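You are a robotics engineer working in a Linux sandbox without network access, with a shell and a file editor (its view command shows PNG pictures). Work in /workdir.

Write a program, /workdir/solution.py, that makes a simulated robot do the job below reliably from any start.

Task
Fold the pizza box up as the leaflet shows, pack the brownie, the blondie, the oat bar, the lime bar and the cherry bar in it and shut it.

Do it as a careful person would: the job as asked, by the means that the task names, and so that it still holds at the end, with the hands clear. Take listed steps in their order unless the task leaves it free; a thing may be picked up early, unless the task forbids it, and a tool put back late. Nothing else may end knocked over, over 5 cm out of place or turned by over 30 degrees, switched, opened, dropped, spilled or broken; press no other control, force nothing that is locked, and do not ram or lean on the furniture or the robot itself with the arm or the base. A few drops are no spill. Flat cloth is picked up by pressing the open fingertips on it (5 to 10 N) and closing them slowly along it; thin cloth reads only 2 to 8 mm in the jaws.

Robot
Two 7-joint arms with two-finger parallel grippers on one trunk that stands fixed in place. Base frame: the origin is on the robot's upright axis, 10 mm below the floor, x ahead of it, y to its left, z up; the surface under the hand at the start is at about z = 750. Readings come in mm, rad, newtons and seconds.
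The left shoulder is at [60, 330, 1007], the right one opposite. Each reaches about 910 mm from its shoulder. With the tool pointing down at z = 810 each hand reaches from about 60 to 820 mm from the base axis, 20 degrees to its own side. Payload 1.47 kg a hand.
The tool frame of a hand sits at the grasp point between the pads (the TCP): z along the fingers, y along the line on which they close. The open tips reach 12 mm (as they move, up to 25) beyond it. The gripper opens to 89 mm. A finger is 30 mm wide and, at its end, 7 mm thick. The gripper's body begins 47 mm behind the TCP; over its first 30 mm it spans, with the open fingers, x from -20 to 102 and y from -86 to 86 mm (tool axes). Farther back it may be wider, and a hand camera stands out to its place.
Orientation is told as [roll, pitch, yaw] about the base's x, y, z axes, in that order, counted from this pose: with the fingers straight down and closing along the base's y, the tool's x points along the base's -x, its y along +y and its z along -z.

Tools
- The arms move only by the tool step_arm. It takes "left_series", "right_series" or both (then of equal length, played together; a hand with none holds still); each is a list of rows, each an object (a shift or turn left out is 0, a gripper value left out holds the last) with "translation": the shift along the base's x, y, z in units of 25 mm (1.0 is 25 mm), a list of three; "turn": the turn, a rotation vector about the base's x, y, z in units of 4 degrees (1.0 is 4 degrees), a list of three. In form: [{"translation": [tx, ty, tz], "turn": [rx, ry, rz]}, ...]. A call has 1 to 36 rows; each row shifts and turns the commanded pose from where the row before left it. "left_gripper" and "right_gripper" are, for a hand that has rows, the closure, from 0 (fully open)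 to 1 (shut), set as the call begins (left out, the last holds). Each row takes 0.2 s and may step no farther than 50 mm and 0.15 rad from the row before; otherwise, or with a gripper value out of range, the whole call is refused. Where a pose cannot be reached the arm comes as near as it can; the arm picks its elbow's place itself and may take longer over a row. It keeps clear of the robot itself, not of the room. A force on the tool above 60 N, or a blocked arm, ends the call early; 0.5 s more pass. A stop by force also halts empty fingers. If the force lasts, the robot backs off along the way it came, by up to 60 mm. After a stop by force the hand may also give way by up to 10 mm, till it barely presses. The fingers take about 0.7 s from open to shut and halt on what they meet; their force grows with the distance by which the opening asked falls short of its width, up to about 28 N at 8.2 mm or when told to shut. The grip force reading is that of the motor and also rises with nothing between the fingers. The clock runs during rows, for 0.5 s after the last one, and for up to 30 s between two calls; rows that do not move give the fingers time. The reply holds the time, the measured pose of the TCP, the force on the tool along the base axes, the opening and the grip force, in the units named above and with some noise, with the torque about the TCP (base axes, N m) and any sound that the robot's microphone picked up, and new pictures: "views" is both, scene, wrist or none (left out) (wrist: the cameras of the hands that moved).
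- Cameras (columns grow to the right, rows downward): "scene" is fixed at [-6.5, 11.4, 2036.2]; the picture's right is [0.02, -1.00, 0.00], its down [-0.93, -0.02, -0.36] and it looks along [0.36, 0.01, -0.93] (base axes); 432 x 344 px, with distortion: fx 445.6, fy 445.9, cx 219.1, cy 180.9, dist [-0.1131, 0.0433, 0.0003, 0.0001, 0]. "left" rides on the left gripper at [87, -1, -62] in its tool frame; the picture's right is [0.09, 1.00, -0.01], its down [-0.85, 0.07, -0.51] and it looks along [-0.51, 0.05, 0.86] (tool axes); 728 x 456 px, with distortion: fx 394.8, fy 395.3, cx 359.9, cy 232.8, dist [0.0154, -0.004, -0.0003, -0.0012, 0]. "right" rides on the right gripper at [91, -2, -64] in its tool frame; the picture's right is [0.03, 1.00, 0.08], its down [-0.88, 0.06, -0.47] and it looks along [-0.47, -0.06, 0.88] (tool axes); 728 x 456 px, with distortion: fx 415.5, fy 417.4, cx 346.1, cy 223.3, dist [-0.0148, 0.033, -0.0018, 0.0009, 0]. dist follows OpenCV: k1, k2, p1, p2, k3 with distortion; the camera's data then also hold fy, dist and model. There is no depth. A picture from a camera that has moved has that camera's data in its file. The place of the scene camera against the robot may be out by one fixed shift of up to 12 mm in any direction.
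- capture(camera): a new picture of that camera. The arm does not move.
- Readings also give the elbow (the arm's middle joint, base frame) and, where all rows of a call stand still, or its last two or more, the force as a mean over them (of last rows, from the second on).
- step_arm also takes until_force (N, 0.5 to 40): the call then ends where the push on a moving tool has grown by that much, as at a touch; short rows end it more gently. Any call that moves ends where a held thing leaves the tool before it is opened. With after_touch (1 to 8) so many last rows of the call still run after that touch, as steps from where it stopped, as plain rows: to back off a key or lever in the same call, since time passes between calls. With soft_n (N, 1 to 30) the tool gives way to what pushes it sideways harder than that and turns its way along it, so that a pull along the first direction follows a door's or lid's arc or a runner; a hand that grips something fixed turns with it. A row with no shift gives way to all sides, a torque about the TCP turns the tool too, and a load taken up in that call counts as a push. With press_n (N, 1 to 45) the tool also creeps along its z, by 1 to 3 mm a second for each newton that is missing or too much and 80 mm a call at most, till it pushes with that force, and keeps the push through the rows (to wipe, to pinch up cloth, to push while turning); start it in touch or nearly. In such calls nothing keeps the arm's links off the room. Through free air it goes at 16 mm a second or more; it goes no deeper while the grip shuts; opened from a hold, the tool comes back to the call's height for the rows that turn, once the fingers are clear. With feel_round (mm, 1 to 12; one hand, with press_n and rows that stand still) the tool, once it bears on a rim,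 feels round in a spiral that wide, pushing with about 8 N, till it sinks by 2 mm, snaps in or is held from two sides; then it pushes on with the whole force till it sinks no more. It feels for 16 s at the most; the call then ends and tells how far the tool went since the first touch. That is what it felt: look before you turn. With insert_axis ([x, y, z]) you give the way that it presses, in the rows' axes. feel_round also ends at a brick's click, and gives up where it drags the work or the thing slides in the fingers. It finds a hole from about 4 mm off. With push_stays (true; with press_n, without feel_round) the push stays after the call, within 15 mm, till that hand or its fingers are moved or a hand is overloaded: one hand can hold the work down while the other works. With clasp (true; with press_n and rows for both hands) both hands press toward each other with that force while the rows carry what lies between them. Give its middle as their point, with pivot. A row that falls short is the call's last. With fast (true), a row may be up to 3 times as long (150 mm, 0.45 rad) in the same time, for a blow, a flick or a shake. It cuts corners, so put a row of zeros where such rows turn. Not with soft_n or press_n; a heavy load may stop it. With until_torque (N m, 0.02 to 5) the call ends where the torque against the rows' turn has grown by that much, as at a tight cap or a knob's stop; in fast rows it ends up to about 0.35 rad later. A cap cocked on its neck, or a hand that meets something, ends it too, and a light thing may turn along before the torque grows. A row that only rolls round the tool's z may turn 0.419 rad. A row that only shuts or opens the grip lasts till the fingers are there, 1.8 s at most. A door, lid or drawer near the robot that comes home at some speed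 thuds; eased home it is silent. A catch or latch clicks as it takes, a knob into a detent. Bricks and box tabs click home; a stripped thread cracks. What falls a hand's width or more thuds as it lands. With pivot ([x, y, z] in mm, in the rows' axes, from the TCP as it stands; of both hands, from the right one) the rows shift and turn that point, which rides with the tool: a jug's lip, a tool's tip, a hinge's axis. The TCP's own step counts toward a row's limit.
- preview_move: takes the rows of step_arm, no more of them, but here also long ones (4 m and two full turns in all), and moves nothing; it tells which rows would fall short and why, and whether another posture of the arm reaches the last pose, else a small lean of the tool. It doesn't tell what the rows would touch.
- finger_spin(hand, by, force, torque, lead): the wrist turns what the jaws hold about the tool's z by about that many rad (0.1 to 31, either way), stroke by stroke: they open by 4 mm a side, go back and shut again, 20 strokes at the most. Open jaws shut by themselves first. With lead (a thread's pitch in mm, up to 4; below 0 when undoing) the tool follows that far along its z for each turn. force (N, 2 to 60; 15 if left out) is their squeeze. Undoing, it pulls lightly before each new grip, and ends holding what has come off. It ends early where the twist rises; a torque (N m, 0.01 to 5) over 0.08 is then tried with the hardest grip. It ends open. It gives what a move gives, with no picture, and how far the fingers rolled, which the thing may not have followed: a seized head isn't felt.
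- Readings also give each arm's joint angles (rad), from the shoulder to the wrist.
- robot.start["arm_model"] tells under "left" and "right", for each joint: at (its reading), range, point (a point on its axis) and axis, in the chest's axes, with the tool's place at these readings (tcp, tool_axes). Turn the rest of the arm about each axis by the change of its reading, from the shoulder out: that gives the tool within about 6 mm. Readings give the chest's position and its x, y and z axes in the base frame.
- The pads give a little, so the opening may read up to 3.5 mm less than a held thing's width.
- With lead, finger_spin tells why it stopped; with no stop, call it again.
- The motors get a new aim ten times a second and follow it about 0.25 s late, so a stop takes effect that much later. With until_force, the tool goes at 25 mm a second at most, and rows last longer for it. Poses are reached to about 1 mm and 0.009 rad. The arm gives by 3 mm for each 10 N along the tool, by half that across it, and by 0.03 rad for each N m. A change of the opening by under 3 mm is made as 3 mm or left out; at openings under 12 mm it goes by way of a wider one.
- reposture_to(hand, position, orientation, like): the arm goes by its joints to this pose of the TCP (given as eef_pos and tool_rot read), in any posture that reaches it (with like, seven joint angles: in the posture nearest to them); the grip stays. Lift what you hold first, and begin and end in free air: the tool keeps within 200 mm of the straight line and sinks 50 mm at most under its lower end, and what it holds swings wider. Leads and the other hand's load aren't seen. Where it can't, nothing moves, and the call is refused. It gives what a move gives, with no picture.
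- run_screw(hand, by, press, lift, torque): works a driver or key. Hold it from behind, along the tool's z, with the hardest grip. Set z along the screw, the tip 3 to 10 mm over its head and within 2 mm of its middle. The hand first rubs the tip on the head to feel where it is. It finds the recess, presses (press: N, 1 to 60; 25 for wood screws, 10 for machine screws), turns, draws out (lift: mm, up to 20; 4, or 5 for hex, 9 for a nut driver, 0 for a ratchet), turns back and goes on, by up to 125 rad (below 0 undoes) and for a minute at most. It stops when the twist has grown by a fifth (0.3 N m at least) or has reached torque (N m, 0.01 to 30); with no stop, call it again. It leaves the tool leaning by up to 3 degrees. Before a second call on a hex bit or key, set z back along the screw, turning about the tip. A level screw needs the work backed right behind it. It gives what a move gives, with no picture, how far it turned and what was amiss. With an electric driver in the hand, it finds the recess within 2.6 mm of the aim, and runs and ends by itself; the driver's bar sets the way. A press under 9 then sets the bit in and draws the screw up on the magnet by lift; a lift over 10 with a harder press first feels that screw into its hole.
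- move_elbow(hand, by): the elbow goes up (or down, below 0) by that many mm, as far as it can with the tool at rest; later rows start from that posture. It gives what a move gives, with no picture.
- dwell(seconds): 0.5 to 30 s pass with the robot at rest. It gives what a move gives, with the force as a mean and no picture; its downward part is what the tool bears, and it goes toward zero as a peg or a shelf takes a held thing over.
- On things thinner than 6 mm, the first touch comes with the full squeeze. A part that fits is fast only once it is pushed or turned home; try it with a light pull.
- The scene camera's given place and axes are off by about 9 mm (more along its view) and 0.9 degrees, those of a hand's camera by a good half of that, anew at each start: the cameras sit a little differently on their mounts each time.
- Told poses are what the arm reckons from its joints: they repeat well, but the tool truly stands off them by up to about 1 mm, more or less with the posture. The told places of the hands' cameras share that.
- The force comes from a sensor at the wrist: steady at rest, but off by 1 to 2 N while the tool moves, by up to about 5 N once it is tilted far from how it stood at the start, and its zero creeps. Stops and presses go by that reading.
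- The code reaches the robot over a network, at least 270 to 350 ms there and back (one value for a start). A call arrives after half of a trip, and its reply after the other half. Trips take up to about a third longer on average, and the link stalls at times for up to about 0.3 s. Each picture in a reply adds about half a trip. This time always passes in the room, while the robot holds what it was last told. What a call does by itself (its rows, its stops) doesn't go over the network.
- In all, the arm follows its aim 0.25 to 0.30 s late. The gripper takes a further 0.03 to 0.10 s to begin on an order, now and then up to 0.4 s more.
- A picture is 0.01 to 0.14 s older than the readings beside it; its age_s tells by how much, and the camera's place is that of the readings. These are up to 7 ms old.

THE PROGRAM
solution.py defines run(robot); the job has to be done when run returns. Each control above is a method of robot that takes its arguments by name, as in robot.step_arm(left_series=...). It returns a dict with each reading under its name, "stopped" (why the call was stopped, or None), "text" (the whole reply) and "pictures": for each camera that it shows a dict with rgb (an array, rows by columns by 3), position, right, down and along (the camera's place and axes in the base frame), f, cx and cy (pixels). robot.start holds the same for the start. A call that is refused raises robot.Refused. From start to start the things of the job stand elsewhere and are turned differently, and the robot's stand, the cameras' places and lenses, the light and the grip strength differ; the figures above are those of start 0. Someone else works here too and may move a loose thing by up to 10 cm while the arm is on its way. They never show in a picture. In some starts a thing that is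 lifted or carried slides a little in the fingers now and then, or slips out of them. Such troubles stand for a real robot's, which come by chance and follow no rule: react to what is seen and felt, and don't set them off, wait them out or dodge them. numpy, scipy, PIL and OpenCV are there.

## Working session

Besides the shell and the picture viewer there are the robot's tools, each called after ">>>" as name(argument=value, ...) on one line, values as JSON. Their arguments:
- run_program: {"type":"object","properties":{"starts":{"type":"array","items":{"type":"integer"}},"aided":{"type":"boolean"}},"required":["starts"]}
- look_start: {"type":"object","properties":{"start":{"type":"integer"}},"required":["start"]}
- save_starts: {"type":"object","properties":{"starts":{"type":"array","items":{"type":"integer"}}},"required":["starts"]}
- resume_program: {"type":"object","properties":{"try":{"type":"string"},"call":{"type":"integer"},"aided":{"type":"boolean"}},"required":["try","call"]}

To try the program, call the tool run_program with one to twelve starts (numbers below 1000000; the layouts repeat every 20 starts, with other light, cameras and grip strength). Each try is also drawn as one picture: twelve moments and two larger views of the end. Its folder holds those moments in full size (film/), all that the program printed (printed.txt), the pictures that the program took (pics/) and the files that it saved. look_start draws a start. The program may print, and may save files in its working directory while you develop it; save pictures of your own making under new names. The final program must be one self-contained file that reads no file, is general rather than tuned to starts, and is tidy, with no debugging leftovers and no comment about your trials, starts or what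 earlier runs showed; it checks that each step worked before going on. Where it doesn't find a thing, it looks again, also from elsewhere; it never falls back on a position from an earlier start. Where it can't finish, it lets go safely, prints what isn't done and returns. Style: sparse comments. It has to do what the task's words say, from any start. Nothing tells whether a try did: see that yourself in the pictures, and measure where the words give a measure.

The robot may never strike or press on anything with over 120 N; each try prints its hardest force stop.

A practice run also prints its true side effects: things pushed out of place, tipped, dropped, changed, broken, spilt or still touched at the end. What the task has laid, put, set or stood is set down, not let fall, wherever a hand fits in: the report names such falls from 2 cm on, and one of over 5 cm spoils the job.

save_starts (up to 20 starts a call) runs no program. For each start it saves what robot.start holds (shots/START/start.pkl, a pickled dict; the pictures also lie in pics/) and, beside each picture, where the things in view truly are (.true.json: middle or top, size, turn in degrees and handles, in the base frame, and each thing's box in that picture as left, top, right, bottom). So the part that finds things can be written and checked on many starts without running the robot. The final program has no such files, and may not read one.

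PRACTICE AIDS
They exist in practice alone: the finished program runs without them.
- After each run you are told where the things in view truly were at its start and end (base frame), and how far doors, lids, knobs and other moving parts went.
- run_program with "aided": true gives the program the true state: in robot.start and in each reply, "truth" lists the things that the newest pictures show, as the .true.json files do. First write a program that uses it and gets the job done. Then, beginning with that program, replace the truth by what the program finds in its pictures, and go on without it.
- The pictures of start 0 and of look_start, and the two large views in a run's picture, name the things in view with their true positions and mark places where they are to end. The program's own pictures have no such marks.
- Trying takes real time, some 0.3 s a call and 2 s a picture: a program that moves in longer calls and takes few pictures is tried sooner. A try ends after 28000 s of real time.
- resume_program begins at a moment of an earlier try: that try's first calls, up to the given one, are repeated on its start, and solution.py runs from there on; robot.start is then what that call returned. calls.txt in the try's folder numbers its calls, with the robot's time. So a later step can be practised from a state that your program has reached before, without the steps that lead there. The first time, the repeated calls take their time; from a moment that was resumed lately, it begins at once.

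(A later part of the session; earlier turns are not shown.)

View /workdir/v/inside.png

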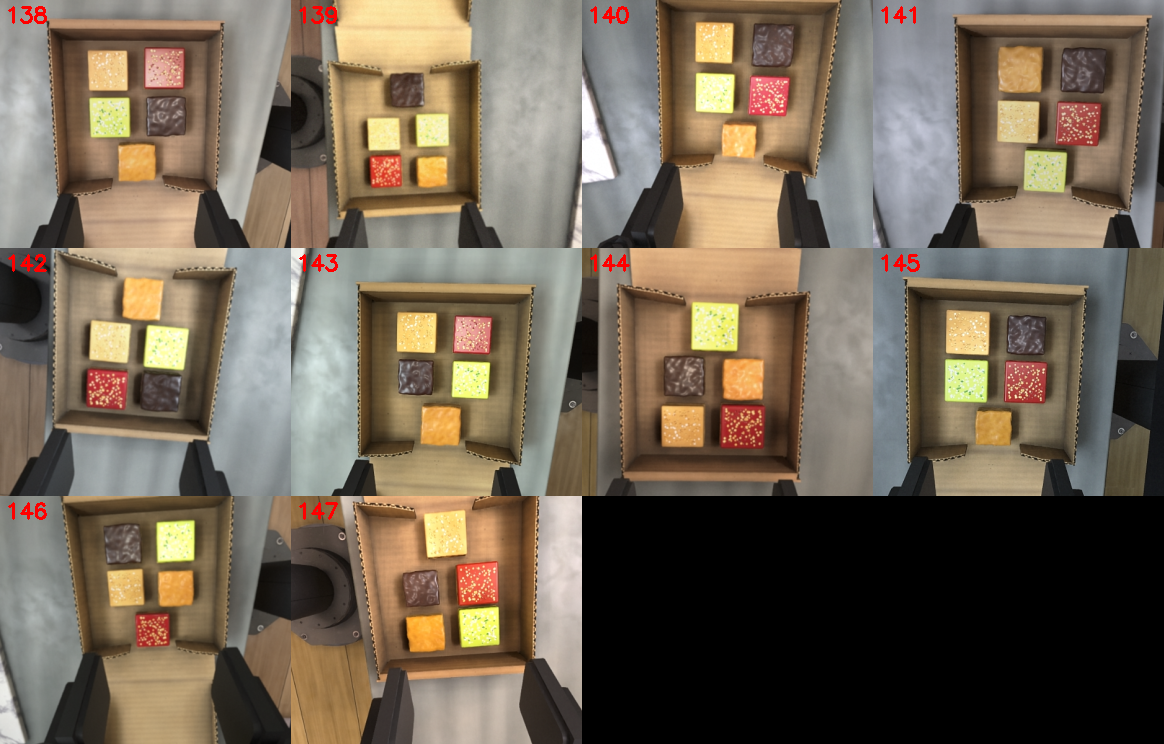

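>>> run_program(starts=[128,129,130,131,132,133,134,135,136,137], aided=false)

```text
start 128: the program ran to its end; ended at 1086 s after 515 calls; force stops 0; side effects: brownie was let fall 4 cm into its place; picture: runs/137_start128/film.png
truly, at the start (base frame, mm): pizza box middle [389.0, 18.0, 747.0], turned 9.0 degrees; brownie middle [636.0, 197.0, 770.0], turned -163.0 degrees; pizza box inside top [389.0, 20.0, 748.0], turned 9.0 degrees; blondie middle [626.0, 115.0, 769.0], turned -54.0 degrees; oat bar middle [604.0, 22.0, 769.0], turned -64.0 degrees; lime bar middle [595.0, -48.0, 769.0], turned 94.0 degrees; cherry bar middle [575.0, -156.0, 769.0], turned 154.0 degrees; pizza box right front ear middle [517.0, -80.0, 747.0], turned to -0.0 degrees (shut 90.0, open 0.0); pizza box right back ear middle [480.0, 149.0, 747.0], turned to 0.0 degrees (shut 90.0, open 0.0); pizza box back wall middle [371.0, 133.0, 747.0], turned to -0.0 degrees (shut 90.0, open 0.0); pizza box inner wall middle [416.0, -150.0, 747.0], turned to 0.0 degrees (shut 90.0, open 0.0); box leaflet middle [783.0, -23.0, 878.0], turned -94.0 degrees; pizza box right lid wing middle [453.0, 261.0, 747.0], turned to 0.0 degrees (shut 90.0, open 0.0); pizza box lid middle [354.0, 242.0, 747.0], turned to 0.0 degrees (shut 90.0, open 0.0); pizza box wall top middle [411.0, -123.0, 747.0], turned to -0.0 degrees (shut 90.0, open 0.0); pizza box right side middle [498.0, 36.0, 747.0], turned to 0.0 degrees (shut 90.0, open 0.0)
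truly, at the end (base frame, mm): pizza box middle [374.0, -46.0, 747.0], turned -3.0 degrees; brownie middle [531.0, -7.0, 757.0], turned -150.0 degrees; pizza box inside top [375.0, -44.0, 748.0], turned -3.0 degrees; blondie middle [626.0, 115.0, 769.0], turned -54.0 degrees; oat bar middle [604.0, 22.0, 769.0], turned -64.0 degrees; lime bar middle [595.0, -48.0, 769.0], turned 94.0 degrees; cherry bar middle [341.0, -37.0, 759.0], turned -4.0 degrees; pizza box right side middle [460.0, -51.0, 771.0], turned to 91.5 degrees (shut 90.0, open 0.0); pizza box right back ear middle [438.0, 37.0, 770.0], turned to 93.5 degrees (shut 90.0, open 0.0); marble slab middle [609.0, 21.0, 752.0], turned -99.0 degrees; pizza box right lid wing middle [466.0, 171.0, 794.0], turned to 100.3 degrees (shut 90.0, open 0.0); pizza box wall top middle [369.0, -134.0, 795.0], turned to 94.1 degrees (shut 90.0, open 0.0); box leaflet middle [783.0, -23.0, 878.0], turned -94.0 degrees; pizza box back wall middle [381.0, 69.0, 751.0], turned to 9.3 degrees (shut 90.0, open 0.0); pizza box front wall middle [369.0, -138.0, 771.0], turned to 89.4 degrees (shut 90.0, open 0.0); pizza box left back ear middle [320.0, 42.0, 770.0], turned to 96.7 degrees (shut 90.0, open 0.0)
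truly, parts that move: pizza box right front ear turns from 90 (shut) to 0 (open) degrees: -0 at the start, -78.9 to 171.6 on the way, 89.6 at the end; pizza box right back ear turns from 90 (shut) to 0 (open) degrees: 0 at the start, -78.9 to 169.5 on the way, 93.5 at the end; pizza box back wall turns from 90 (shut) to 0 (open) degrees: -0 at the start, -0.2 to 90.7 on the way, 9.3 at the end; pizza box inner wall turns from 90 (shut) to 0 (open) degrees: 0 at the start, 0 to 109.1 on the way, 85 at the end; pizza box right lid wing turns from 90 (shut) to 0 (open) degrees: 0 at the start, 0 to 172 on the way, 100.3 at the end; pizza box lid turns from 90 (shut) to 0 (open) degrees: 0 at the start, 0 to 24.6 on the way, 4.7 at the end; pizza box wall top turns from 90 (shut) to 0 (open) degrees: -0 at the start, -0 to 96.8 on the way, 94.1 at the end; pizza box right side turns from 90 (shut) to 0 (open) degrees: 0 at the start, 0 to 161.5 on the way, 91.5 at the end
pack bar 2: the bar was not set down
pack bar 2: stopped in row 1 (left hand): the force on the tool changed by as much as was asked; the commanded pose now lies on the row's line, as far along as the tool got
pack bar 2: stopped in row 1 (left hand): the force on the tool changed by as much as was asked; the commanded pose now lies on the row's line, as far along as the tool got
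pack bar 2: stopped in row 1 (left hand): the force on the tool changed by as much as was asked; the commanded pose now lies on the row's line, as far along as the tool got
pack bar 2: stopped in row 1 (left hand): the force on the tool changed by as much as was asked; the commanded pose now lies on the row's line, as far along as the tool got
Not done: pack bar 2, pack bar 3, pack bar 4, pack bar 5, shut the lid

start 129: the program ran to its end; ended at 1147 s after 572 calls; force stops 0; side effects: none; picture: runs/137_start129/film.png
truly, at the start (base frame, mm): pizza box middle [427.0, -192.0, 750.0], turned 19.0 degrees; brownie middle [599.0, -97.0, 771.0], turned -114.0 degrees; pizza box inside top [427.0, -190.0, 751.0], turned 19.0 degrees; blondie middle [608.0, -28.0, 770.0], turned -77.0 degrees; oat bar middle [601.0, 47.0, 770.0], turned -170.0 degrees; lime bar middle [626.0, 108.0, 771.0], turned -82.0 degrees; cherry bar middle [627.0, 184.0, 771.0], turned -89.0 degrees; pizza box lid flap middle [320.0, 122.0, 750.0], turned to 0.0 degrees (shut 90.0, open 0.0); pizza box front wall middle [464.0, -302.0, 750.0], turned to -0.0 degrees (shut 90.0, open 0.0); pizza box lid middle [354.0, 22.0, 750.0], turned to 0.0 degrees (shut 90.0, open 0.0); pizza box right lid wing middle [449.0, 58.0, 750.0], turned to 0.0 degrees (shut 90.0, open 0.0); pizza box wall top middle [473.0, -328.0, 750.0], turned to -0.0 degrees (shut 90.0, open 0.0); pizza box inner wall middle [482.0, -353.0, 750.0], turned to 0.0 degrees (shut 90.0, open 0.0); pizza box left front ear middle [360.0, -339.0, 750.0], turned to -0.0 degrees (shut 90.0, open 0.0); pizza box left side middle [322.0, -228.0, 750.0], turned to 0.0 degrees (shut 90.0, open 0.0);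 pizza box right front ear middle [570.0, -268.0, 750.0], turned to -0.0 degrees (shut 90.0, open 0.0)
truly, at the end (base frame, mm): pizza box inside top [371.0, -96.0, 751.0], turned -1.0 degrees; pizza box wall top middle [369.0, -186.0, 798.0], turned to 92.3 degrees (shut 90.0, open 0.0); pizza box front wall middle [369.0, -190.0, 774.0], turned to 89.4 degrees (shut 90.0, open 0.0); pizza box inner wall middle [369.0, -183.0, 774.0], turned to 86.9 degrees (shut 90.0, open 0.0); pizza box lid flap middle [369.0, -178.0, 771.0], turned to 85.1 degrees (shut 90.0, open 0.0); pizza box lid middle [371.0, -91.0, 794.0], turned to 94.6 degrees (shut 90.0, open 0.0); pizza box right lid wing middle [450.0, -95.0, 776.0], turned to 100.1 degrees (shut 90.0, open 0.0); pizza box left lid wing middle [292.0, -91.0, 776.0], turned to 99.7 degrees (shut 90.0, open 0.0); pizza box right side middle [457.0, -100.0, 774.0], turned to 91.6 degrees (shut 90.0, open 0.0); pizza box left side middle [285.0, -96.0, 774.0], turned to 91.6 degrees (shut 90.0, open 0.0); pizza box back wall middle [373.0, -5.0, 774.0], turned to 87.6 degrees (shut 90.0, open 0.0); pulp strainer middle [405.0, -525.0, 760.0], turned -125.0 degrees; marble slab middle [611.0, 56.0, 754.0], turned 84.0 degrees; spouted juice bowl middle [557.0, -588.0, 777.0], turned -89.0 degrees
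truly, parts that move: pizza box lid flap turns from 90 (shut) to 0 (open) degrees: 0 at the start, 0 to 100.1 on the way, 85.1 at the end; pizza box front wall turns from 90 (shut) to 0 (open) degrees: -0 at the start, -0 to 91.3 on the way, 89.4 at the end; pizza box lid turns from 90 (shut) to 0 (open) degrees: 0 at the start, 0 to 94.6 on the way, 94.6 at the end; pizza box right lid wing turns from 90 (shut) to 0 (open) degrees: 0 at the start, 0 to 172 on the way, 100.1 at the end; pizza box wall top turns from 90 (shut) to 0 (open) degrees: -0 at the start, -0 to 94.7 on the way, 92.3 at the end; pizza box inner wall turns from 90 (shut) to 0 (open) degrees: 0 at the start, 0 to 109.9 on the way, 86.9 at the end; pizza box left front ear turns from 90 (shut) to 0 (open) degrees: -0 at the start, -78.9 to 172 on the way, 89.6 at the end; pizza box left side turns from 90 (shut) to 0 (open) degrees: 0 at the start, 0 to 161.4 on the way, 91.6 at the end
The box is folded, packed and shut.

start 130: the program ran to its end; ended at 1246 s after 611 calls; force stops 0; side effects: cherry bar broken; picture: runs/137_start130/film.png
truly, at the start (base frame, mm): pizza box middle [452.0, 169.0, 745.0], turned -22.0 degrees; brownie middle [708.0, -21.0, 766.0], turned 16.0 degrees; pizza box inside top [452.0, 171.0, 747.0], turned -22.0 degrees; blondie middle [700.0, -113.0, 767.0], turned 23.0 degrees; oat bar middle [707.0, 160.0, 767.0], turned 1.0 degrees; lime bar middle [691.0, -182.0, 767.0], turned -70.0 degrees; cherry bar middle [689.0, 66.0, 767.0], turned -95.0 degrees; juicer base middle [601.0, -645.0, 801.0], turned -90.0 degrees; drip dish middle [412.0, -579.0, 752.0], turned -35.0 degrees; juice beaker middle [453.0, -803.0, 777.0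], turned -88.0 degrees; pizza box left side middle [349.0, 210.0, 745.0], turned to 0.0 degrees (shut 90.0, open 0.0); pizza box left front ear middle [306.0, 101.0, 745.0], turned to -0.0 degrees (shut 90.0, open 0.0); pizza box front wall middle [409.0, 62.0, 745.0], turned to -0.0 degrees (shut 90.0, open 0.0); pizza box wall top middle [399.0, 36.0, 745.0], turned to -0.0 degrees (shut 90.0, open 0.0); spindle block middle [612.0, -811.0, 758.0], turned -61.0 degrees; pizza box inner wall middle [389.0, 11.0, 745.0], turned to 0.0 degrees (shut 90.0, open 0.0)
truly, at the end (base frame, mm): pizza box inside top [450.0, 23.0, 747.0], turned 10.0 degrees; pizza box wall top middle [466.0, -66.0, 793.0], turned to 93.8 degrees (shut 90.0, open 0.0); pizza box front wall middle [466.0, -69.0, 769.0], turned to 89.4 degrees (shut 90.0, open 0.0); pizza box inner wall middle [465.0, -62.0, 769.0], turned to 85.4 degrees (shut 90.0, open 0.0); pizza box lid flap middle [464.0, -58.0, 767.0], turned to 85.1 degrees (shut 90.0, open 0.0); pizza box lid middle [449.0, 28.0, 790.0], turned to 94.6 degrees (shut 90.0, open 0.0); pizza box right lid wing middle [527.0, 39.0, 771.0], turned to 100.2 degrees (shut 90.0, open 0.0); pizza box left lid wing middle [372.0, 12.0, 771.0], turned to 100.0 degrees (shut 90.0, open 0.0); pizza box left side middle [366.0, 6.0, 769.0], turned to 91.4 degrees (shut 90.0, open 0.0); pizza box right side middle [535.0, 36.0, 769.0], turned to 91.3 degrees (shut 90.0, open 0.0); pizza box back wall middle [434.0, 112.0, 769.0], turned to 87.6 degrees (shut 90.0, open 0.0); marble slab middle [698.0, -13.0, 750.0], turned 91.0 degrees; pulp strainer middle [502.0, -400.0, 757.0], turned -63.0 degrees
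truly, parts that move: pizza box left side turns from 90 (shut) to 0 (open) degrees: 0 at the start, 0 to 161 on the way, 91.4 at the end; pizza box left front ear turns from 90 (shut) to 0 (open) degrees: -0 at the start, -78.9 to 172 on the way, 89.6 at the end; pizza box front wall turns from 90 (shut) to 0 (open) degrees: -0 at the start, -0 to 91.4 on the way, 89.4 at the end; pizza box wall top turns from 90 (shut) to 0 (open) degrees: -0 at the start, -0.1 to 95 on the way, 93.8 at the end; pizza box inner wall turns from 90 (shut) to 0 (open) degrees: 0 at the start, -0.1 to 108.9 on the way, 85.4 at the end; pizza box left back ear turns from 90 (shut) to 0 (open) degrees: 0 at the start, -78.9 to 170.9 on the way, 91.3 at the end; pizza box back wall turns from 90 (shut) to 0 (open) degrees: -0 at the start, -0.2 to 90.7 on the way, 87.6 at the end; pizza box right side turns from 90 (shut) to 0 (open) degrees: 0 at the start, 0 to 161.7 on the way, 91.3 at the end
The box is folded, packed and shut.

start 131: the program ran to its end; ended at 1362 s after 675 calls; force stops 0; side effects: none; picture: runs/137_start131/film.png
truly, at the start (base frame, mm): pizza box middle [351.0, -15.0, 740.0], turned -5.0 degrees; brownie middle [575.0, 11.0, 763.0], turned -156.0 degrees; pizza box inside top [351.0, -13.0, 742.0], turned -5.0 degrees; blondie middle [595.0, 83.0, 763.0], turned -14.0 degrees; oat bar middle [615.0, 151.0, 762.0], turned 73.0 degrees; lime bar middle [541.0, -174.0, 762.0], turned -5.0 degrees; cherry bar middle [573.0, -89.0, 762.0], turned -163.0 degrees; pizza box right front ear middle [451.0, -141.0, 740.0], turned to -0.0 degrees (shut 90.0, open 0.0); pizza box inner wall middle [337.0, -184.0, 740.0], turned to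 0.0 degrees (shut 90.0, open 0.0); pizza box wall top middle [339.0, -157.0, 740.0], turned to -0.0 degrees (shut 90.0, open 0.0); pizza box front wall middle [341.0, -130.0, 740.0], turned to -0.0 degrees (shut 90.0, open 0.0); pizza box lid middle [370.0, 211.0, 740.0], turned to 0.0 degrees (shut 90.0, open 0.0); pizza box right lid wing middle [471.0, 206.0, 740.0], turned to 0.0 degrees (shut 90.0, open 0.0); pizza box right side middle [461.0, -24.0, 740.0], turned to 0.0 degrees (shut 90.0, open 0.0); pizza box lid flap middle [379.0, 316.0, 740.0], turned to 0.0 degrees (shut 90.0, open 0.0); pizza box back wall middle [361.0, 101.0, 740.0], turned to -0.0 degrees (shut 90.0, open 0.0)
truly, at the end (base frame, mm): pizza box inside top [352.0, -32.0, 742.0], turned -4.0 degrees; pizza box wall top middle [346.0, -122.0, 788.0], turned to 93.2 degrees (shut 90.0, open 0.0); pizza box front wall middle [345.0, -125.0, 764.0], turned to 89.4 degrees (shut 90.0, open 0.0); pizza box inner wall middle [346.0, -118.0, 764.0], turned to 85.9 degrees (shut 90.0, open 0.0); pizza box lid flap middle [346.0, -113.0, 762.0], turned to 85.1 degrees (shut 90.0, open 0.0); pizza box lid middle [353.0, -26.0, 785.0], turned to 94.6 degrees (shut 90.0, open 0.0); pizza box right lid wing middle [431.0, -35.0, 766.0], turned to 100.2 degrees (shut 90.0, open 0.0); pizza box left lid wing middle [274.0, -23.0, 766.0], turned to 100.3 degrees (shut 90.0, open 0.0); pizza box right side middle [438.0, -40.0, 764.0], turned to 91.5 degrees (shut 90.0, open 0.0); pizza box left side middle [266.0, -27.0, 764.0], turned to 91.0 degrees (shut 90.0, open 0.0); pizza box back wall middle [359.0, 59.0, 764.0], turned to 87.6 degrees (shut 90.0, open 0.0); marble slab middle [581.0,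 -2.0, 745.0], turned -99.0 degrees; pulp strainer middle [290.0, -549.0, 752.0], turned -139.0 degrees
truly, parts that move: pizza box right front ear turns from 90 (shut) to 0 (open) degrees: -0 at the start, -78.9 to 170.4 on the way, 89.6 at the end; pizza box inner wall turns from 90 (shut) to 0 (open) degrees: 0 at the start, 0 to 109 on the way, 85.9 at the end; pizza box wall top turns from 90 (shut) to 0 (open) degrees: -0 at the start, -0 to 97.5 on the way, 93.2 at the end; pizza box front wall turns from 90 (shut) to 0 (open) degrees: -0 at the start, -0 to 91.1 on the way, 89.4 at the end; pizza box lid turns from 90 (shut) to 0 (open) degrees: 0 at the start, -1.1 to 94.6 on the way, 94.6 at the end; pizza box right lid wing turns from 90 (shut) to 0 (open) degrees: 0 at the start, 0 to 172 on the way, 100.2 at the end; pizza box right side turns from 90 (shut) to 0 (open) degrees: 0 at the start, 0 to 161.6 on the way, 91.5 at the end; pizza box lid flap turns from 90 (shut) to 0 (open) degrees: 0 at the start, -2.2 to 101.5 on the way, 85.1 at the end
pack bar 3: the bar was not set down
pack bar 3: stopped in row 7 (left hand): the held thing left the tool; the commanded pose is now the measured one
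The box is folded, packed and shut.

start 132: the program ran to its end; ended at 1329 s after 652 calls; force stops 0; side effects: none; picture: runs/137_start132/film.png
truly, at the start (base frame, mm): pizza box middle [392.0, -59.0, 735.0], turned 177.0 degrees; brownie middle [580.0, 125.0, 757.0], turned 120.0 degrees; pizza box inside top [391.0, -60.0, 737.0], turned 177.0 degrees; blondie middle [631.0, -26.0, 757.0], turned -138.0 degrees; oat bar middle [608.0, 39.0, 756.0], turned -92.0 degrees; lime bar middle [553.0, 210.0, 757.0], turned 129.0 degrees; cherry bar middle [652.0, -105.0, 757.0], turned -38.0 degrees; pizza box inner wall middle [401.0, 111.0, 735.0], turned to 0.0 degrees (shut 90.0, open 0.0); pizza box wall top middle [399.0, 84.0, 735.0], turned to -0.0 degrees (shut 90.0, open 0.0); pizza box left front ear middle [508.0, 53.0, 735.0], turned to -0.0 degrees (shut 90.0, open 0.0); pizza box front wall middle [398.0, 57.0, 735.0], turned to -0.0 degrees (shut 90.0, open 0.0); marble slab middle [613.0, 40.0, 740.0], turned -74.0 degrees; pizza box back wall middle [385.0, -174.0, 735.0], turned to -0.0 degrees (shut 90.0, open 0.0); pizza box left back ear middle [495.0, -180.0, 735.0], turned to 0.0 degrees (shut 90.0, open 0.0); pizza box right front ear middle [288.0, 65.0, 735.0], turned to -0.0 degrees (shut 90.0, open 0.0); pizza box lid middle [379.0, -285.0, 735.0], turned to 0.0 degrees (shut 90.0, open 0.0)
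truly, at the end (base frame, mm): pizza box inside top [379.0, 34.0, 737.0], turned -177.0 degrees; pizza box wall top middle [373.0, 124.0, 783.0], turned to 93.3 degrees (shut 90.0, open 0.0); pizza box front wall middle [373.0, 127.0, 759.0], turned to 89.4 degrees (shut 90.0, open 0.0); pizza box inner wall middle [373.0, 120.0, 759.0], turned to 85.8 degrees (shut 90.0, open 0.0); pizza box lid flap middle [374.0, 115.0, 757.0], turned to 85.1 degrees (shut 90.0, open 0.0); pizza box lid middle [379.0, 28.0, 780.0], turned to 94.6 degrees (shut 90.0, open 0.0); pizza box left lid wing middle [457.0, 36.0, 761.0], turned to 100.3 degrees (shut 90.0, open 0.0); pizza box right lid wing middle [300.0, 26.0, 761.0], turned to 99.8 degrees (shut 90.0, open 0.0); pizza box left side middle [464.0, 40.0, 759.0], turned to 91.2 degrees (shut 90.0, open 0.0); pizza box right side middle [293.0, 30.0, 759.0], turned to 91.5 degrees (shut 90.0, open 0.0); pizza box back wall middle [384.0, -57.0, 759.0], turned to 87.6 degrees (shut 90.0, open 0.0); marble slab middle [613.0, 40.0, 740.0], turned -74.0 degrees
truly, parts that move: pizza box inner wall turns from 90 (shut) to 0 (open) degrees: 0 at the start, -0.1 to 108.5 on the way, 85.8 at the end; pizza box wall top turns from 90 (shut) to 0 (open) degrees: -0 at the start, -0 to 95.1 on the way, 93.3 at the end; pizza box left front ear turns from 90 (shut) to 0 (open) degrees: -0 at the start, -78.9 to 170.9 on the way, 89.6 at the end; pizza box front wall turns from 90 (shut) to 0 (open) degrees: -0 at the start, -0 to 91.3 on the way, 89.4 at the end; pizza box back wall turns from 90 (shut) to 0 (open) degrees: -0 at the start, -0.2 to 90.8 on the way, 87.6 at the end; pizza box left back ear turns from 90 (shut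) to 0 (open) degrees: 0 at the start, -78.9 to 171.2 on the way, 92.4 at the end; pizza box right front ear turns from 90 (shut) to 0 (open) degrees: -0 at the start, -78.9 to 172 on the way, 89.6 at the end; pizza box lid turns from 90 (shut) to 0 (open) degrees: 0 at the start, -1.1 to 94.6 on the way, 94.6 at the end
pack bar 3: stopped in row 5 (left hand): the held thing left the tool; the commanded pose is now the measured one
pack bar 3: stopped in row 6 (left hand): the held thing left the tool; the commanded pose is now the measured one
The box is folded, packed and shut.

start 133: the program ran to its end; ended at 1250 s after 605 calls; force stops 0; side effects: none; picture: runs/137_start133/film.png
truly, at the start (base frame, mm): pizza box middle [380.0, -63.0, 732.0], turned -5.0 degrees; brownie middle [650.0, 147.0, 754.0], turned -28.0 degrees; pizza box inside top [380.0, -61.0, 733.0], turned -5.0 degrees; blondie middle [621.0, -104.0, 753.0], turned -115.0 degrees; oat bar middle [628.0, -31.0, 754.0], turned -113.0 degrees; lime bar middle [638.0, 56.0, 753.0], turned -81.0 degrees; cherry bar middle [610.0, -183.0, 753.0], turned -163.0 degrees; pizza box lid middle [400.0, 162.0, 732.0], turned to 0.0 degrees (shut 90.0, open 0.0); pizza box right front ear middle [480.0, -190.0, 732.0], turned to -0.0 degrees (shut 90.0, open 0.0); pizza box right lid wing middle [500.0, 157.0, 732.0], turned to 0.0 degrees (shut 90.0, open 0.0); pizza box inner wall middle [365.0, -233.0, 732.0], turned to 0.0 degrees (shut 90.0, open 0.0); pizza box back wall middle [390.0, 52.0, 732.0], turned to -0.0 degrees (shut 90.0, open 0.0); pizza box wall top middle [368.0, -206.0, 732.0], turned to -0.0 degrees (shut 90.0, open 0.0); pizza box right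 back ear middle [500.0, 42.0, 732.0], turned to 0.0 degrees (shut 90.0, open 0.0); pizza box front wall middle [370.0, -179.0, 732.0], turned to -0.0 degrees (shut 90.0, open 0.0); pizza box lid flap middle [409.0, 268.0, 732.0], turned to 0.0 degrees (shut 90.0, open 0.0)
truly, at the end (base frame, mm): pizza box inside top [403.0, -46.0, 733.0], turned 1.0 degrees; pizza box wall top middle [404.0, -136.0, 780.0], turned to 93.8 degrees (shut 90.0, open 0.0); pizza box front wall middle [404.0, -140.0, 756.0], turned to 89.4 degrees (shut 90.0, open 0.0); pizza box inner wall middle [404.0, -133.0, 756.0], turned to 85.4 degrees (shut 90.0, open 0.0); pizza box lid flap middle [404.0, -128.0, 754.0], turned to 85.0 degrees (shut 90.0, open 0.0); pizza box lid middle [403.0, -41.0, 777.0], turned to 94.6 degrees (shut 90.0, open 0.0); pizza box left lid wing middle [324.0, -44.0, 758.0], turned to 99.8 degrees (shut 90.0, open 0.0); pizza box right lid wing middle [482.0, -42.0, 758.0], turned to 99.8 degrees (shut 90.0, open 0.0); pizza box right side middle [489.0, -47.0, 756.0], turned to 91.5 degrees (shut 90.0, open 0.0); pizza box left side middle [317.0, -49.0, 756.0], turned to 90.8 degrees (shut 90.0, open 0.0); pizza box back wall middle [402.0, 45.0, 756.0], turned to 87.6 degrees (shut 90.0, open 0.0); pulp strainer middle [409.0, -485.0, 743.0], turned -59.0 degrees; marble slab middle [632.0, -19.0, 736.0], turned -98.0 degrees
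truly, parts that move: pizza box lid turns from 90 (shut) to 0 (open) degrees: 0 at the start, -1.2 to 94.6 on the way, 94.6 at the end; pizza box right front ear turns from 90 (shut) to 0 (open) degrees: -0 at the start, -78.9 to 171.5 on the way, 89.6 at the end; pizza box right lid wing turns from 90 (shut) to 0 (open) degrees: 0 at the start, 0 to 172 on the way, 99.8 at the end; pizza box inner wall turns from 90 (shut) to 0 (open) degrees: 0 at the start, 0 to 106.9 on the way, 85.4 at the end; pizza box back wall turns from 90 (shut) to 0 (open) degrees: -0 at the start, -0.2 to 90.7 on the way, 87.6 at the end; pizza box wall top turns from 90 (shut) to 0 (open) degrees: -0 at the start, -0 to 95 on the way, 93.8 at the end; pizza box right back ear turns from 90 (shut) to 0 (open) degrees: 0 at the start, -78.9 to 171.1 on the way, 90 at the end; pizza box front wall turns from 90 (shut) to 0 (open) degrees: -0 at the start, -0 to 91 on the way, 89.4 at the end
The box is folded, packed and shut.

start 134: the program ran to its end; ended at 1313 s after 629 calls; force stops 0; side effects: none; picture: runs/137_start134/film.png
truly, at the start (base frame, mm): pizza box middle [407.0, -77.0, 748.0], turned -2.0 degrees; brownie middle [594.0, 142.0, 771.0], turned -101.0 degrees; pizza box inside top [407.0, -75.0, 750.0], turned -2.0 degrees; blondie middle [578.0, 237.0, 770.0], turned -127.0 degrees; oat bar middle [615.0, 74.0, 771.0], turned 76.0 degrees; lime bar middle [614.0, 0.0, 770.0], turned 39.0 degrees; cherry bar middle [637.0, -84.0, 770.0], turned 149.0 degrees; pizza box front wall middle [403.0, -193.0, 748.0], turned to -0.0 degrees (shut 90.0, open 0.0); pizza box wall top middle [403.0, -220.0, 748.0], turned to -0.0 degrees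 (shut 90.0, open 0.0); pizza box inner wall middle [402.0, -247.0, 748.0], turned to 0.0 degrees (shut 90.0, open 0.0); pizza box right front ear middle [514.0, -198.0, 748.0], turned to -0.0 degrees (shut 90.0, open 0.0); pizza box right side middle [517.0, -80.0, 748.0], turned to 0.0 degrees (shut 90.0, open 0.0); pizza box lid flap middle [416.0, 255.0, 748.0], turned to 0.0 degrees (shut 90.0, open 0.0); pizza box lid middle [413.0, 149.0, 748.0], turned to 0.0 degrees (shut 90.0, open 0.0); pizza box left front ear middle [293.0, -191.0, 748.0], turned to -0.0 degrees (shut 90.0, open 0.0); pizza box right lid wing middle [514.0, 149.0, 748.0], turned to 0.0 degrees (shut 90.0, open 0.0)
truly, at the end (base frame, mm): pizza box inside top [395.0, -20.0, 750.0], turned 4.0 degrees; pizza box wall top middle [400.0, -110.0, 796.0], turned to 93.5 degrees (shut 90.0, open 0.0); pizza box front wall middle [401.0, -113.0, 773.0], turned to 89.4 degrees (shut 90.0, open 0.0); pizza box inner wall middle [400.0, -106.0, 772.0], turned to 85.6 degrees (shut 90.0, open 0.0); pizza box lid flap middle [400.0, -101.0, 770.0], turned to 85.1 degrees (shut 90.0, open 0.0); pizza box lid middle [394.0, -14.0, 793.0], turned to 94.6 degrees (shut 90.0, open 0.0); pizza box right lid wing middle [473.0, -12.0, 775.0], turned to 100.2 degrees (shut 90.0, open 0.0); pizza box left lid wing middle [316.0, -22.0, 775.0], turned to 100.0 degrees (shut 90.0, open 0.0); pizza box right side middle [480.0, -16.0, 773.0], turned to 91.4 degrees (shut 90.0, open 0.0); pizza box left side middle [309.0, -27.0, 773.0], turned to 91.2 degrees (shut 90.0, open 0.0); pizza box back wall middle [389.0, 71.0, 773.0], turned to 87.6 degrees (shut 90.0, open 0.0); pulp strainer middle [413.0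, -446.0, 761.0], turned -89.0 degrees; marble slab middle [610.0, 64.0, 753.0], turned -82.0 degrees; box leaflet middle [782.0, -10.0, 880.0], turned -85.0 degrees
truly, parts that move: pizza box front wall turns from 90 (shut) to 0 (open) degrees: -0 at the start, -0 to 91.3 on the way, 89.4 at the end; pizza box wall top turns from 90 (shut) to 0 (open) degrees: -0 at the start, -0 to 95 on the way, 93.5 at the end; pizza box inner wall turns from 90 (shut) to 0 (open) degrees: 0 at the start, 0 to 108.6 on the way, 85.6 at the end; pizza box right front ear turns from 90 (shut) to 0 (open) degrees: -0 at the start, -78.9 to 170.8 on the way, 89.6 at the end; pizza box right side turns from 90 (shut) to 0 (open) degrees: 0 at the start, 0 to 161.7 on the way, 91.4 at the end; pizza box lid flap turns from 90 (shut) to 0 (open) degrees: 0 at the start, 0 to 99.4 on the way, 85.1 at the end; pizza box lid turns from 90 (shut) to 0 (open) degrees: 0 at the start, 0 to 94.6 on the way, 94.6 at the end; pizza box left front ear turns from 90 (shut) to 0 (open) degrees: -0 at the start, -78.9 to 171.5 on the way, 89.6 at the end
pack bar 5: stopped in row 6 (right hand): the held thing left the tool; the commanded pose is now the measured one
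The box is folded, packed and shut.

start 135: the program ran to its end; ended at 1226 s after 605 calls; force stops 0; side effects: none; picture: runs/137_start135/film.png
truly, at the start (base frame, mm): pizza box middle [476.0, -203.0, 741.0], turned 11.0 degrees; brownie middle [639.0, 401.0, 761.0], turned 38.0 degrees; pizza box inside top [476.0, -201.0, 742.0], turned 11.0 degrees; blondie middle [635.0, 323.0, 761.0], turned -64.0 degrees; oat bar middle [627.0, 108.0, 762.0], turned -30.0 degrees; lime bar middle [629.0, 181.0, 761.0], turned -4.0 degrees; cherry bar middle [630.0, 255.0, 761.0], turned -63.0 degrees; pizza box left back ear middle [346.0, -110.0, 741.0], turned to 0.0 degrees (shut 90.0, open 0.0); pizza box back wall middle [454.0, -89.0, 741.0], turned to -0.0 degrees (shut 90.0, open 0.0); pizza box left lid wing middle [334.0, 4.0, 741.0], turned to 0.0 degrees (shut 90.0, open 0.0); marble slab middle [627.0, 247.0, 745.0], turned -93.0 degrees; pizza box left side middle [367.0, -224.0, 741.0], turned to 0.0 degrees (shut 90.0, open 0.0); pizza box lid middle [434.0, 19.0, 741.0], turned to 0.0 degrees (shut 90.0, open 0.0); pizza box lid flap middle [414.0, 123.0, 741.0], turned to 0.0 degrees (shut 90.0, open 0.0); pizza box right back ear middle [563.0, -69.0, 741.0], turned to 0.0 degrees (shut 90.0, open 0.0); pizza box right lid wing middle [532.0, 41.0, 741.0], turned to 0.0 degrees (shut 90.0, open 0.0)
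truly, at the end (base frame, mm): pizza box inside top [420.0, -32.0, 742.0], turned 2.0 degrees; pizza box wall top middle [423.0, -122.0, 788.0], turned to 94.2 degrees (shut 90.0, open 0.0); pizza box front wall middle [423.0, -126.0, 765.0], turned to 89.4 degrees (shut 90.0, open 0.0); pizza box inner wall middle [423.0, -119.0, 764.0], turned to 84.9 degrees (shut 90.0, open 0.0); pizza box lid flap middle [423.0, -114.0, 762.0], turned to 85.0 degrees (shut 90.0, open 0.0); pizza box lid middle [420.0, -27.0, 785.0], turned to 94.6 degrees (shut 90.0, open 0.0); pizza box left lid wing middle [341.0, -32.0, 767.0], turned to 100.0 degrees (shut 90.0, open 0.0); pizza box right lid wing middle [499.0, -26.0, 767.0], turned to 99.7 degrees (shut 90.0, open 0.0); pizza box left side middle [334.0, -37.0, 765.0], turned to 90.9 degrees (shut 90.0, open 0.0); pizza box right side middle [506.0, -31.0, 765.0], turned to 91.5 degrees (shut 90.0, open 0.0); pizza box back wall middle [416.0, 59.0, 765.0], turned to 87.6 degrees (shut 90.0, open 0.0); marble slab middle [627.0, 247.0, 745.0], turned -93.0 degrees; pulp strainer middle [422.0, -518.0, 751.0], turned -104.0 degrees
truly, parts that move: pizza box left back ear turns from 90 (shut) to 0 (open) degrees: 0 at the start, -78.9 to 170.5 on the way, 89.5 at the end; pizza box back wall turns from 90 (shut) to 0 (open) degrees: -0 at the start, -0.2 to 90.7 on the way, 87.6 at the end; pizza box left lid wing turns from 90 (shut) to 0 (open) degrees: 0 at the start, 0 to 172 on the way, 100 at the end; pizza box left side turns from 90 (shut) to 0 (open) degrees: 0 at the start, 0 to 161.1 on the way, 90.9 at the end; pizza box lid turns from 90 (shut) to 0 (open) degrees: 0 at the start, -1.2 to 94.6 on the way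, 94.6 at the end; pizza box lid flap turns from 90 (shut) to 0 (open) degrees: 0 at the start, 0 to 96.8 on the way, 85 at the end; pizza box right back ear turns from 90 (shut) to 0 (open) degrees: 0 at the start, -78.9 to 172 on the way, 89.5 at the end; pizza box right lid wing turns from 90 (shut) to 0 (open) degrees: 0 at the start, 0 to 171.8 on the way, 99.7 at the end
The box is folded, packed and shut.

start 136: the program ran to its end; ended at 1220 s after 601 calls; force stops 0; side effects: none; picture: runs/137_start136/film.png
truly, at the start (base frame, mm): pizza box middle [428.0, 35.0, 744.0], turned 19.0 degrees; brownie middle [663.0, 83.0, 765.0], turned -87.0 degrees; pizza box inside top [427.0, 37.0, 745.0], turned 19.0 degrees; blondie middle [614.0, -161.0, 765.0], turned -144.0 degrees; oat bar middle [648.0, -3.0, 764.0], turned 9.0 degrees; lime bar middle [636.0, -77.0, 765.0], turned 114.0 degrees; cherry bar middle [682.0, 167.0, 765.0], turned -36.0 degrees; pizza box inner wall middle [484.0, -125.0, 744.0], turned to 0.0 degrees (shut 90.0, open 0.0); pizza box right back ear middle [494.0, 180.0, 744.0], turned to 0.0 degrees (shut 90.0, open 0.0); pizza box back wall middle [389.0, 145.0, 744.0], turned to -0.0 degrees (shut 90.0, open 0.0); pizza box wall top middle [475.0, -100.0, 744.0], turned to -0.0 degrees (shut 90.0, open 0.0); pizza box right lid wing middle [447.0, 285.0, 744.0], turned to 0.0 degrees (shut 90.0, open 0.0); pizza box lid middle [353.0, 249.0, 744.0], turned to 0.0 degrees (shut 90.0, open 0.0); pizza box front wall middle [466.0, -74.0, 744.0], turned to -0.0 degrees (shut 90.0, open 0.0); pizza box right front ear middle [571.0, -39.0, 744.0], turned to -0.0 degrees (shut 90.0, open 0.0);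 pizza box right side middle [532.0, 72.0, 744.0], turned to 0.0 degrees (shut 90.0, open 0.0)
truly, at the end (base frame, mm): pizza box middle [417.0, -24.0, 744.0], turned -6.0 degrees; pizza box inside top [417.0, -22.0, 745.0], turned -6.0 degrees; pizza box wall top middle [408.0, -112.0, 792.0], turned to 94.7 degrees (shut 90.0, open 0.0); pizza box front wall middle [408.0, -116.0, 768.0], turned to 89.4 degrees (shut 90.0, open 0.0); pizza box inner wall middle [408.0, -108.0, 768.0], turned to 84.5 degrees (shut 90.0, open 0.0); pizza box lid flap middle [409.0, -104.0, 766.0], turned to 85.0 degrees (shut 90.0, open 0.0); pizza box lid middle [417.0, -17.0, 788.0], turned to 94.6 degrees (shut 90.0, open 0.0); pizza box left lid wing middle [339.0, -12.0, 770.0], turned to 100.1 degrees (shut 90.0, open 0.0); pizza box left side middle [331.0, -16.0, 768.0], turned to 91.1 degrees (shut 90.0, open 0.0); pizza box right lid wing middle [495.0, -27.0, 770.0], turned to 100.0 degrees (shut 90.0, open 0.0); pizza box right side middle [502.0, -33.0, 768.0], turned to 91.5 degrees (shut 90.0, open 0.0); pizza box back wall middle [426.0, 68.0, 768.0], turned to 87.6 degrees (shut 90.0, open 0.0); pulp strainer middle [456.0, -442.0, 756.0], turned -121.0 degrees; marble slab middle [644.0, -11.0, 748.0], turned -101.0 degrees
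truly, parts that move: pizza box inner wall turns from 90 (shut) to 0 (open) degrees: 0 at the start, 0 to 105.3 on the way, 84.5 at the end; pizza box right back ear turns from 90 (shut) to 0 (open) degrees: 0 at the start, -78.9 to 172 on the way, 90.1 at the end; pizza box back wall turns from 90 (shut) to 0 (open) degrees: -0 at the start, -0.2 to 90.7 on the way, 87.6 at the end; pizza box wall top turns from 90 (shut) to 0 (open) degrees: -0 at the start, -0 to 95 on the way, 94.7 at the end; pizza box right lid wing turns from 90 (shut) to 0 (open) degrees: 0 at the start, 0 to 172 on the way, 100 at the end; pizza box lid turns from 90 (shut) to 0 (open) degrees: 0 at the start, 0 to 94.6 on the way, 94.6 at the end; pizza box front wall turns from 90 (shut) to 0 (open) degrees: -0 at the start, -0 to 91.3 on the way, 89.4 at the end; pizza box right front ear turns from 90 (shut) to 0 (open) degrees: -0 at the start, -78.9 to 169.6 on the way, 89.6 at the end
The box is folded, packed and shut.

start 137: the program ran to its end; ended at 1254 s after 580 calls; force stops 0; side effects: none; picture: runs/137_start137/film.png
truly, at the start (base frame, mm): pizza box middle [600.0, -281.0, 736.0], turned 10.0 degrees; brownie middle [778.0, -100.0, 758.0], turned -178.0 degrees; pizza box inside top [600.0, -279.0, 737.0], turned 10.0 degrees; blondie middle [714.0, 157.0, 756.0], turned -58.0 degrees; oat bar middle [723.0, 75.0, 757.0], turned 106.0 degrees; lime bar middle [685.0, 239.0, 756.0], turned -97.0 degrees; cherry bar middle [732.0, 1.0, 756.0], turned -165.0 degrees; pizza box left back ear middle [471.0, -187.0, 736.0], turned to 0.0 degrees (shut 90.0, open 0.0); pizza box lid flap middle [542.0, 46.0, 736.0], turned to 0.0 degrees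 (shut 90.0, open 0.0); pizza box left lid wing middle [461.0, -73.0, 736.0], turned to 0.0 degrees (shut 90.0, open 0.0); pizza box left side middle [491.0, -300.0, 736.0], turned to 0.0 degrees (shut 90.0, open 0.0); pizza box back wall middle [580.0, -167.0, 736.0], turned to -0.0 degrees (shut 90.0, open 0.0); pizza box lid middle [560.0, -58.0, 736.0], turned to 0.0 degrees (shut 90.0, open 0.0); pizza box left front ear middle [512.0, -416.0, 736.0], turned to -0.0 degrees (shut 90.0, open 0.0); pizza box right lid wing middle [659.0, -37.0, 736.0], turned to 0.0 degrees (shut 90.0, open 0.0); pizza box right back ear middle [689.0, -148.0, 736.0], turned to 0.0 degrees (shut 90.0, open 0.0)
truly, at the end (base frame, mm): pizza box inside top [483.0, -58.0, 737.0], turned 2.0 degrees; pizza box wall top middle [486.0, -148.0, 784.0], turned to 93.7 degrees (shut 90.0, open 0.0); pizza box front wall middle [486.0, -152.0, 760.0], turned to 89.4 degrees (shut 90.0, open 0.0); pizza box inner wall middle [486.0, -145.0, 760.0], turned to 85.5 degrees (shut 90.0, open 0.0); pizza box lid flap middle [486.0, -140.0, 758.0], turned to 85.1 degrees (shut 90.0, open 0.0); pizza box lid middle [482.0, -53.0, 781.0], turned to 94.6 degrees (shut 90.0, open 0.0); pizza box left lid wing middle [404.0, -58.0, 762.0], turned to 100.3 degrees (shut 90.0, open 0.0); pizza box right lid wing middle [561.0, -52.0, 762.0], turned to 100.3 degrees (shut 90.0, open 0.0); pizza box left side middle [397.0, -63.0, 760.0], turned to 91.5 degrees (shut 90.0, open 0.0); pizza box right side middle [569.0, -57.0, 760.0], turned to 91.1 degrees (shut 90.0, open 0.0); pizza box back wall middle [479.0, 33.0, 760.0], turned to 87.6 degrees (shut 90.0, open 0.0); marble slab middle [730.0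, 69.0, 740.0], turned -74.0 degrees
truly, parts that move: pizza box left back ear turns from 90 (shut) to 0 (open) degrees: 0 at the start, -78.9 to 171.2 on the way, 92.3 at the end; pizza box lid flap turns from 90 (shut) to 0 (open) degrees: 0 at the start, 0 to 98.5 on the way, 85.1 at the end; pizza box left lid wing turns from 90 (shut) to 0 (open) degrees: 0 at the start, -0.1 to 172 on the way, 100.3 at the end; pizza box left side turns from 90 (shut) to 0 (open) degrees: 0 at the start, -0.1 to 161.3 on the way, 91.5 at the end; pizza box back wall turns from 90 (shut) to 0 (open) degrees: -0 at the start, -0.2 to 90.7 on the way, 87.6 at the end; pizza box lid turns from 90 (shut) to 0 (open) degrees: 0 at the start, -0.3 to 94.6 on the way, 94.6 at the end; pizza box left front ear turns from 90 (shut) to 0 (open) degrees: -0 at the start, -78.9 to 172 on the way, 89.6 at the end; pizza box right lid wing turns from 90 (shut) to 0 (open) degrees: 0 at the start, 0 to 172 on the way, 100.3 at the end
The box is folded, packed and shut.
```

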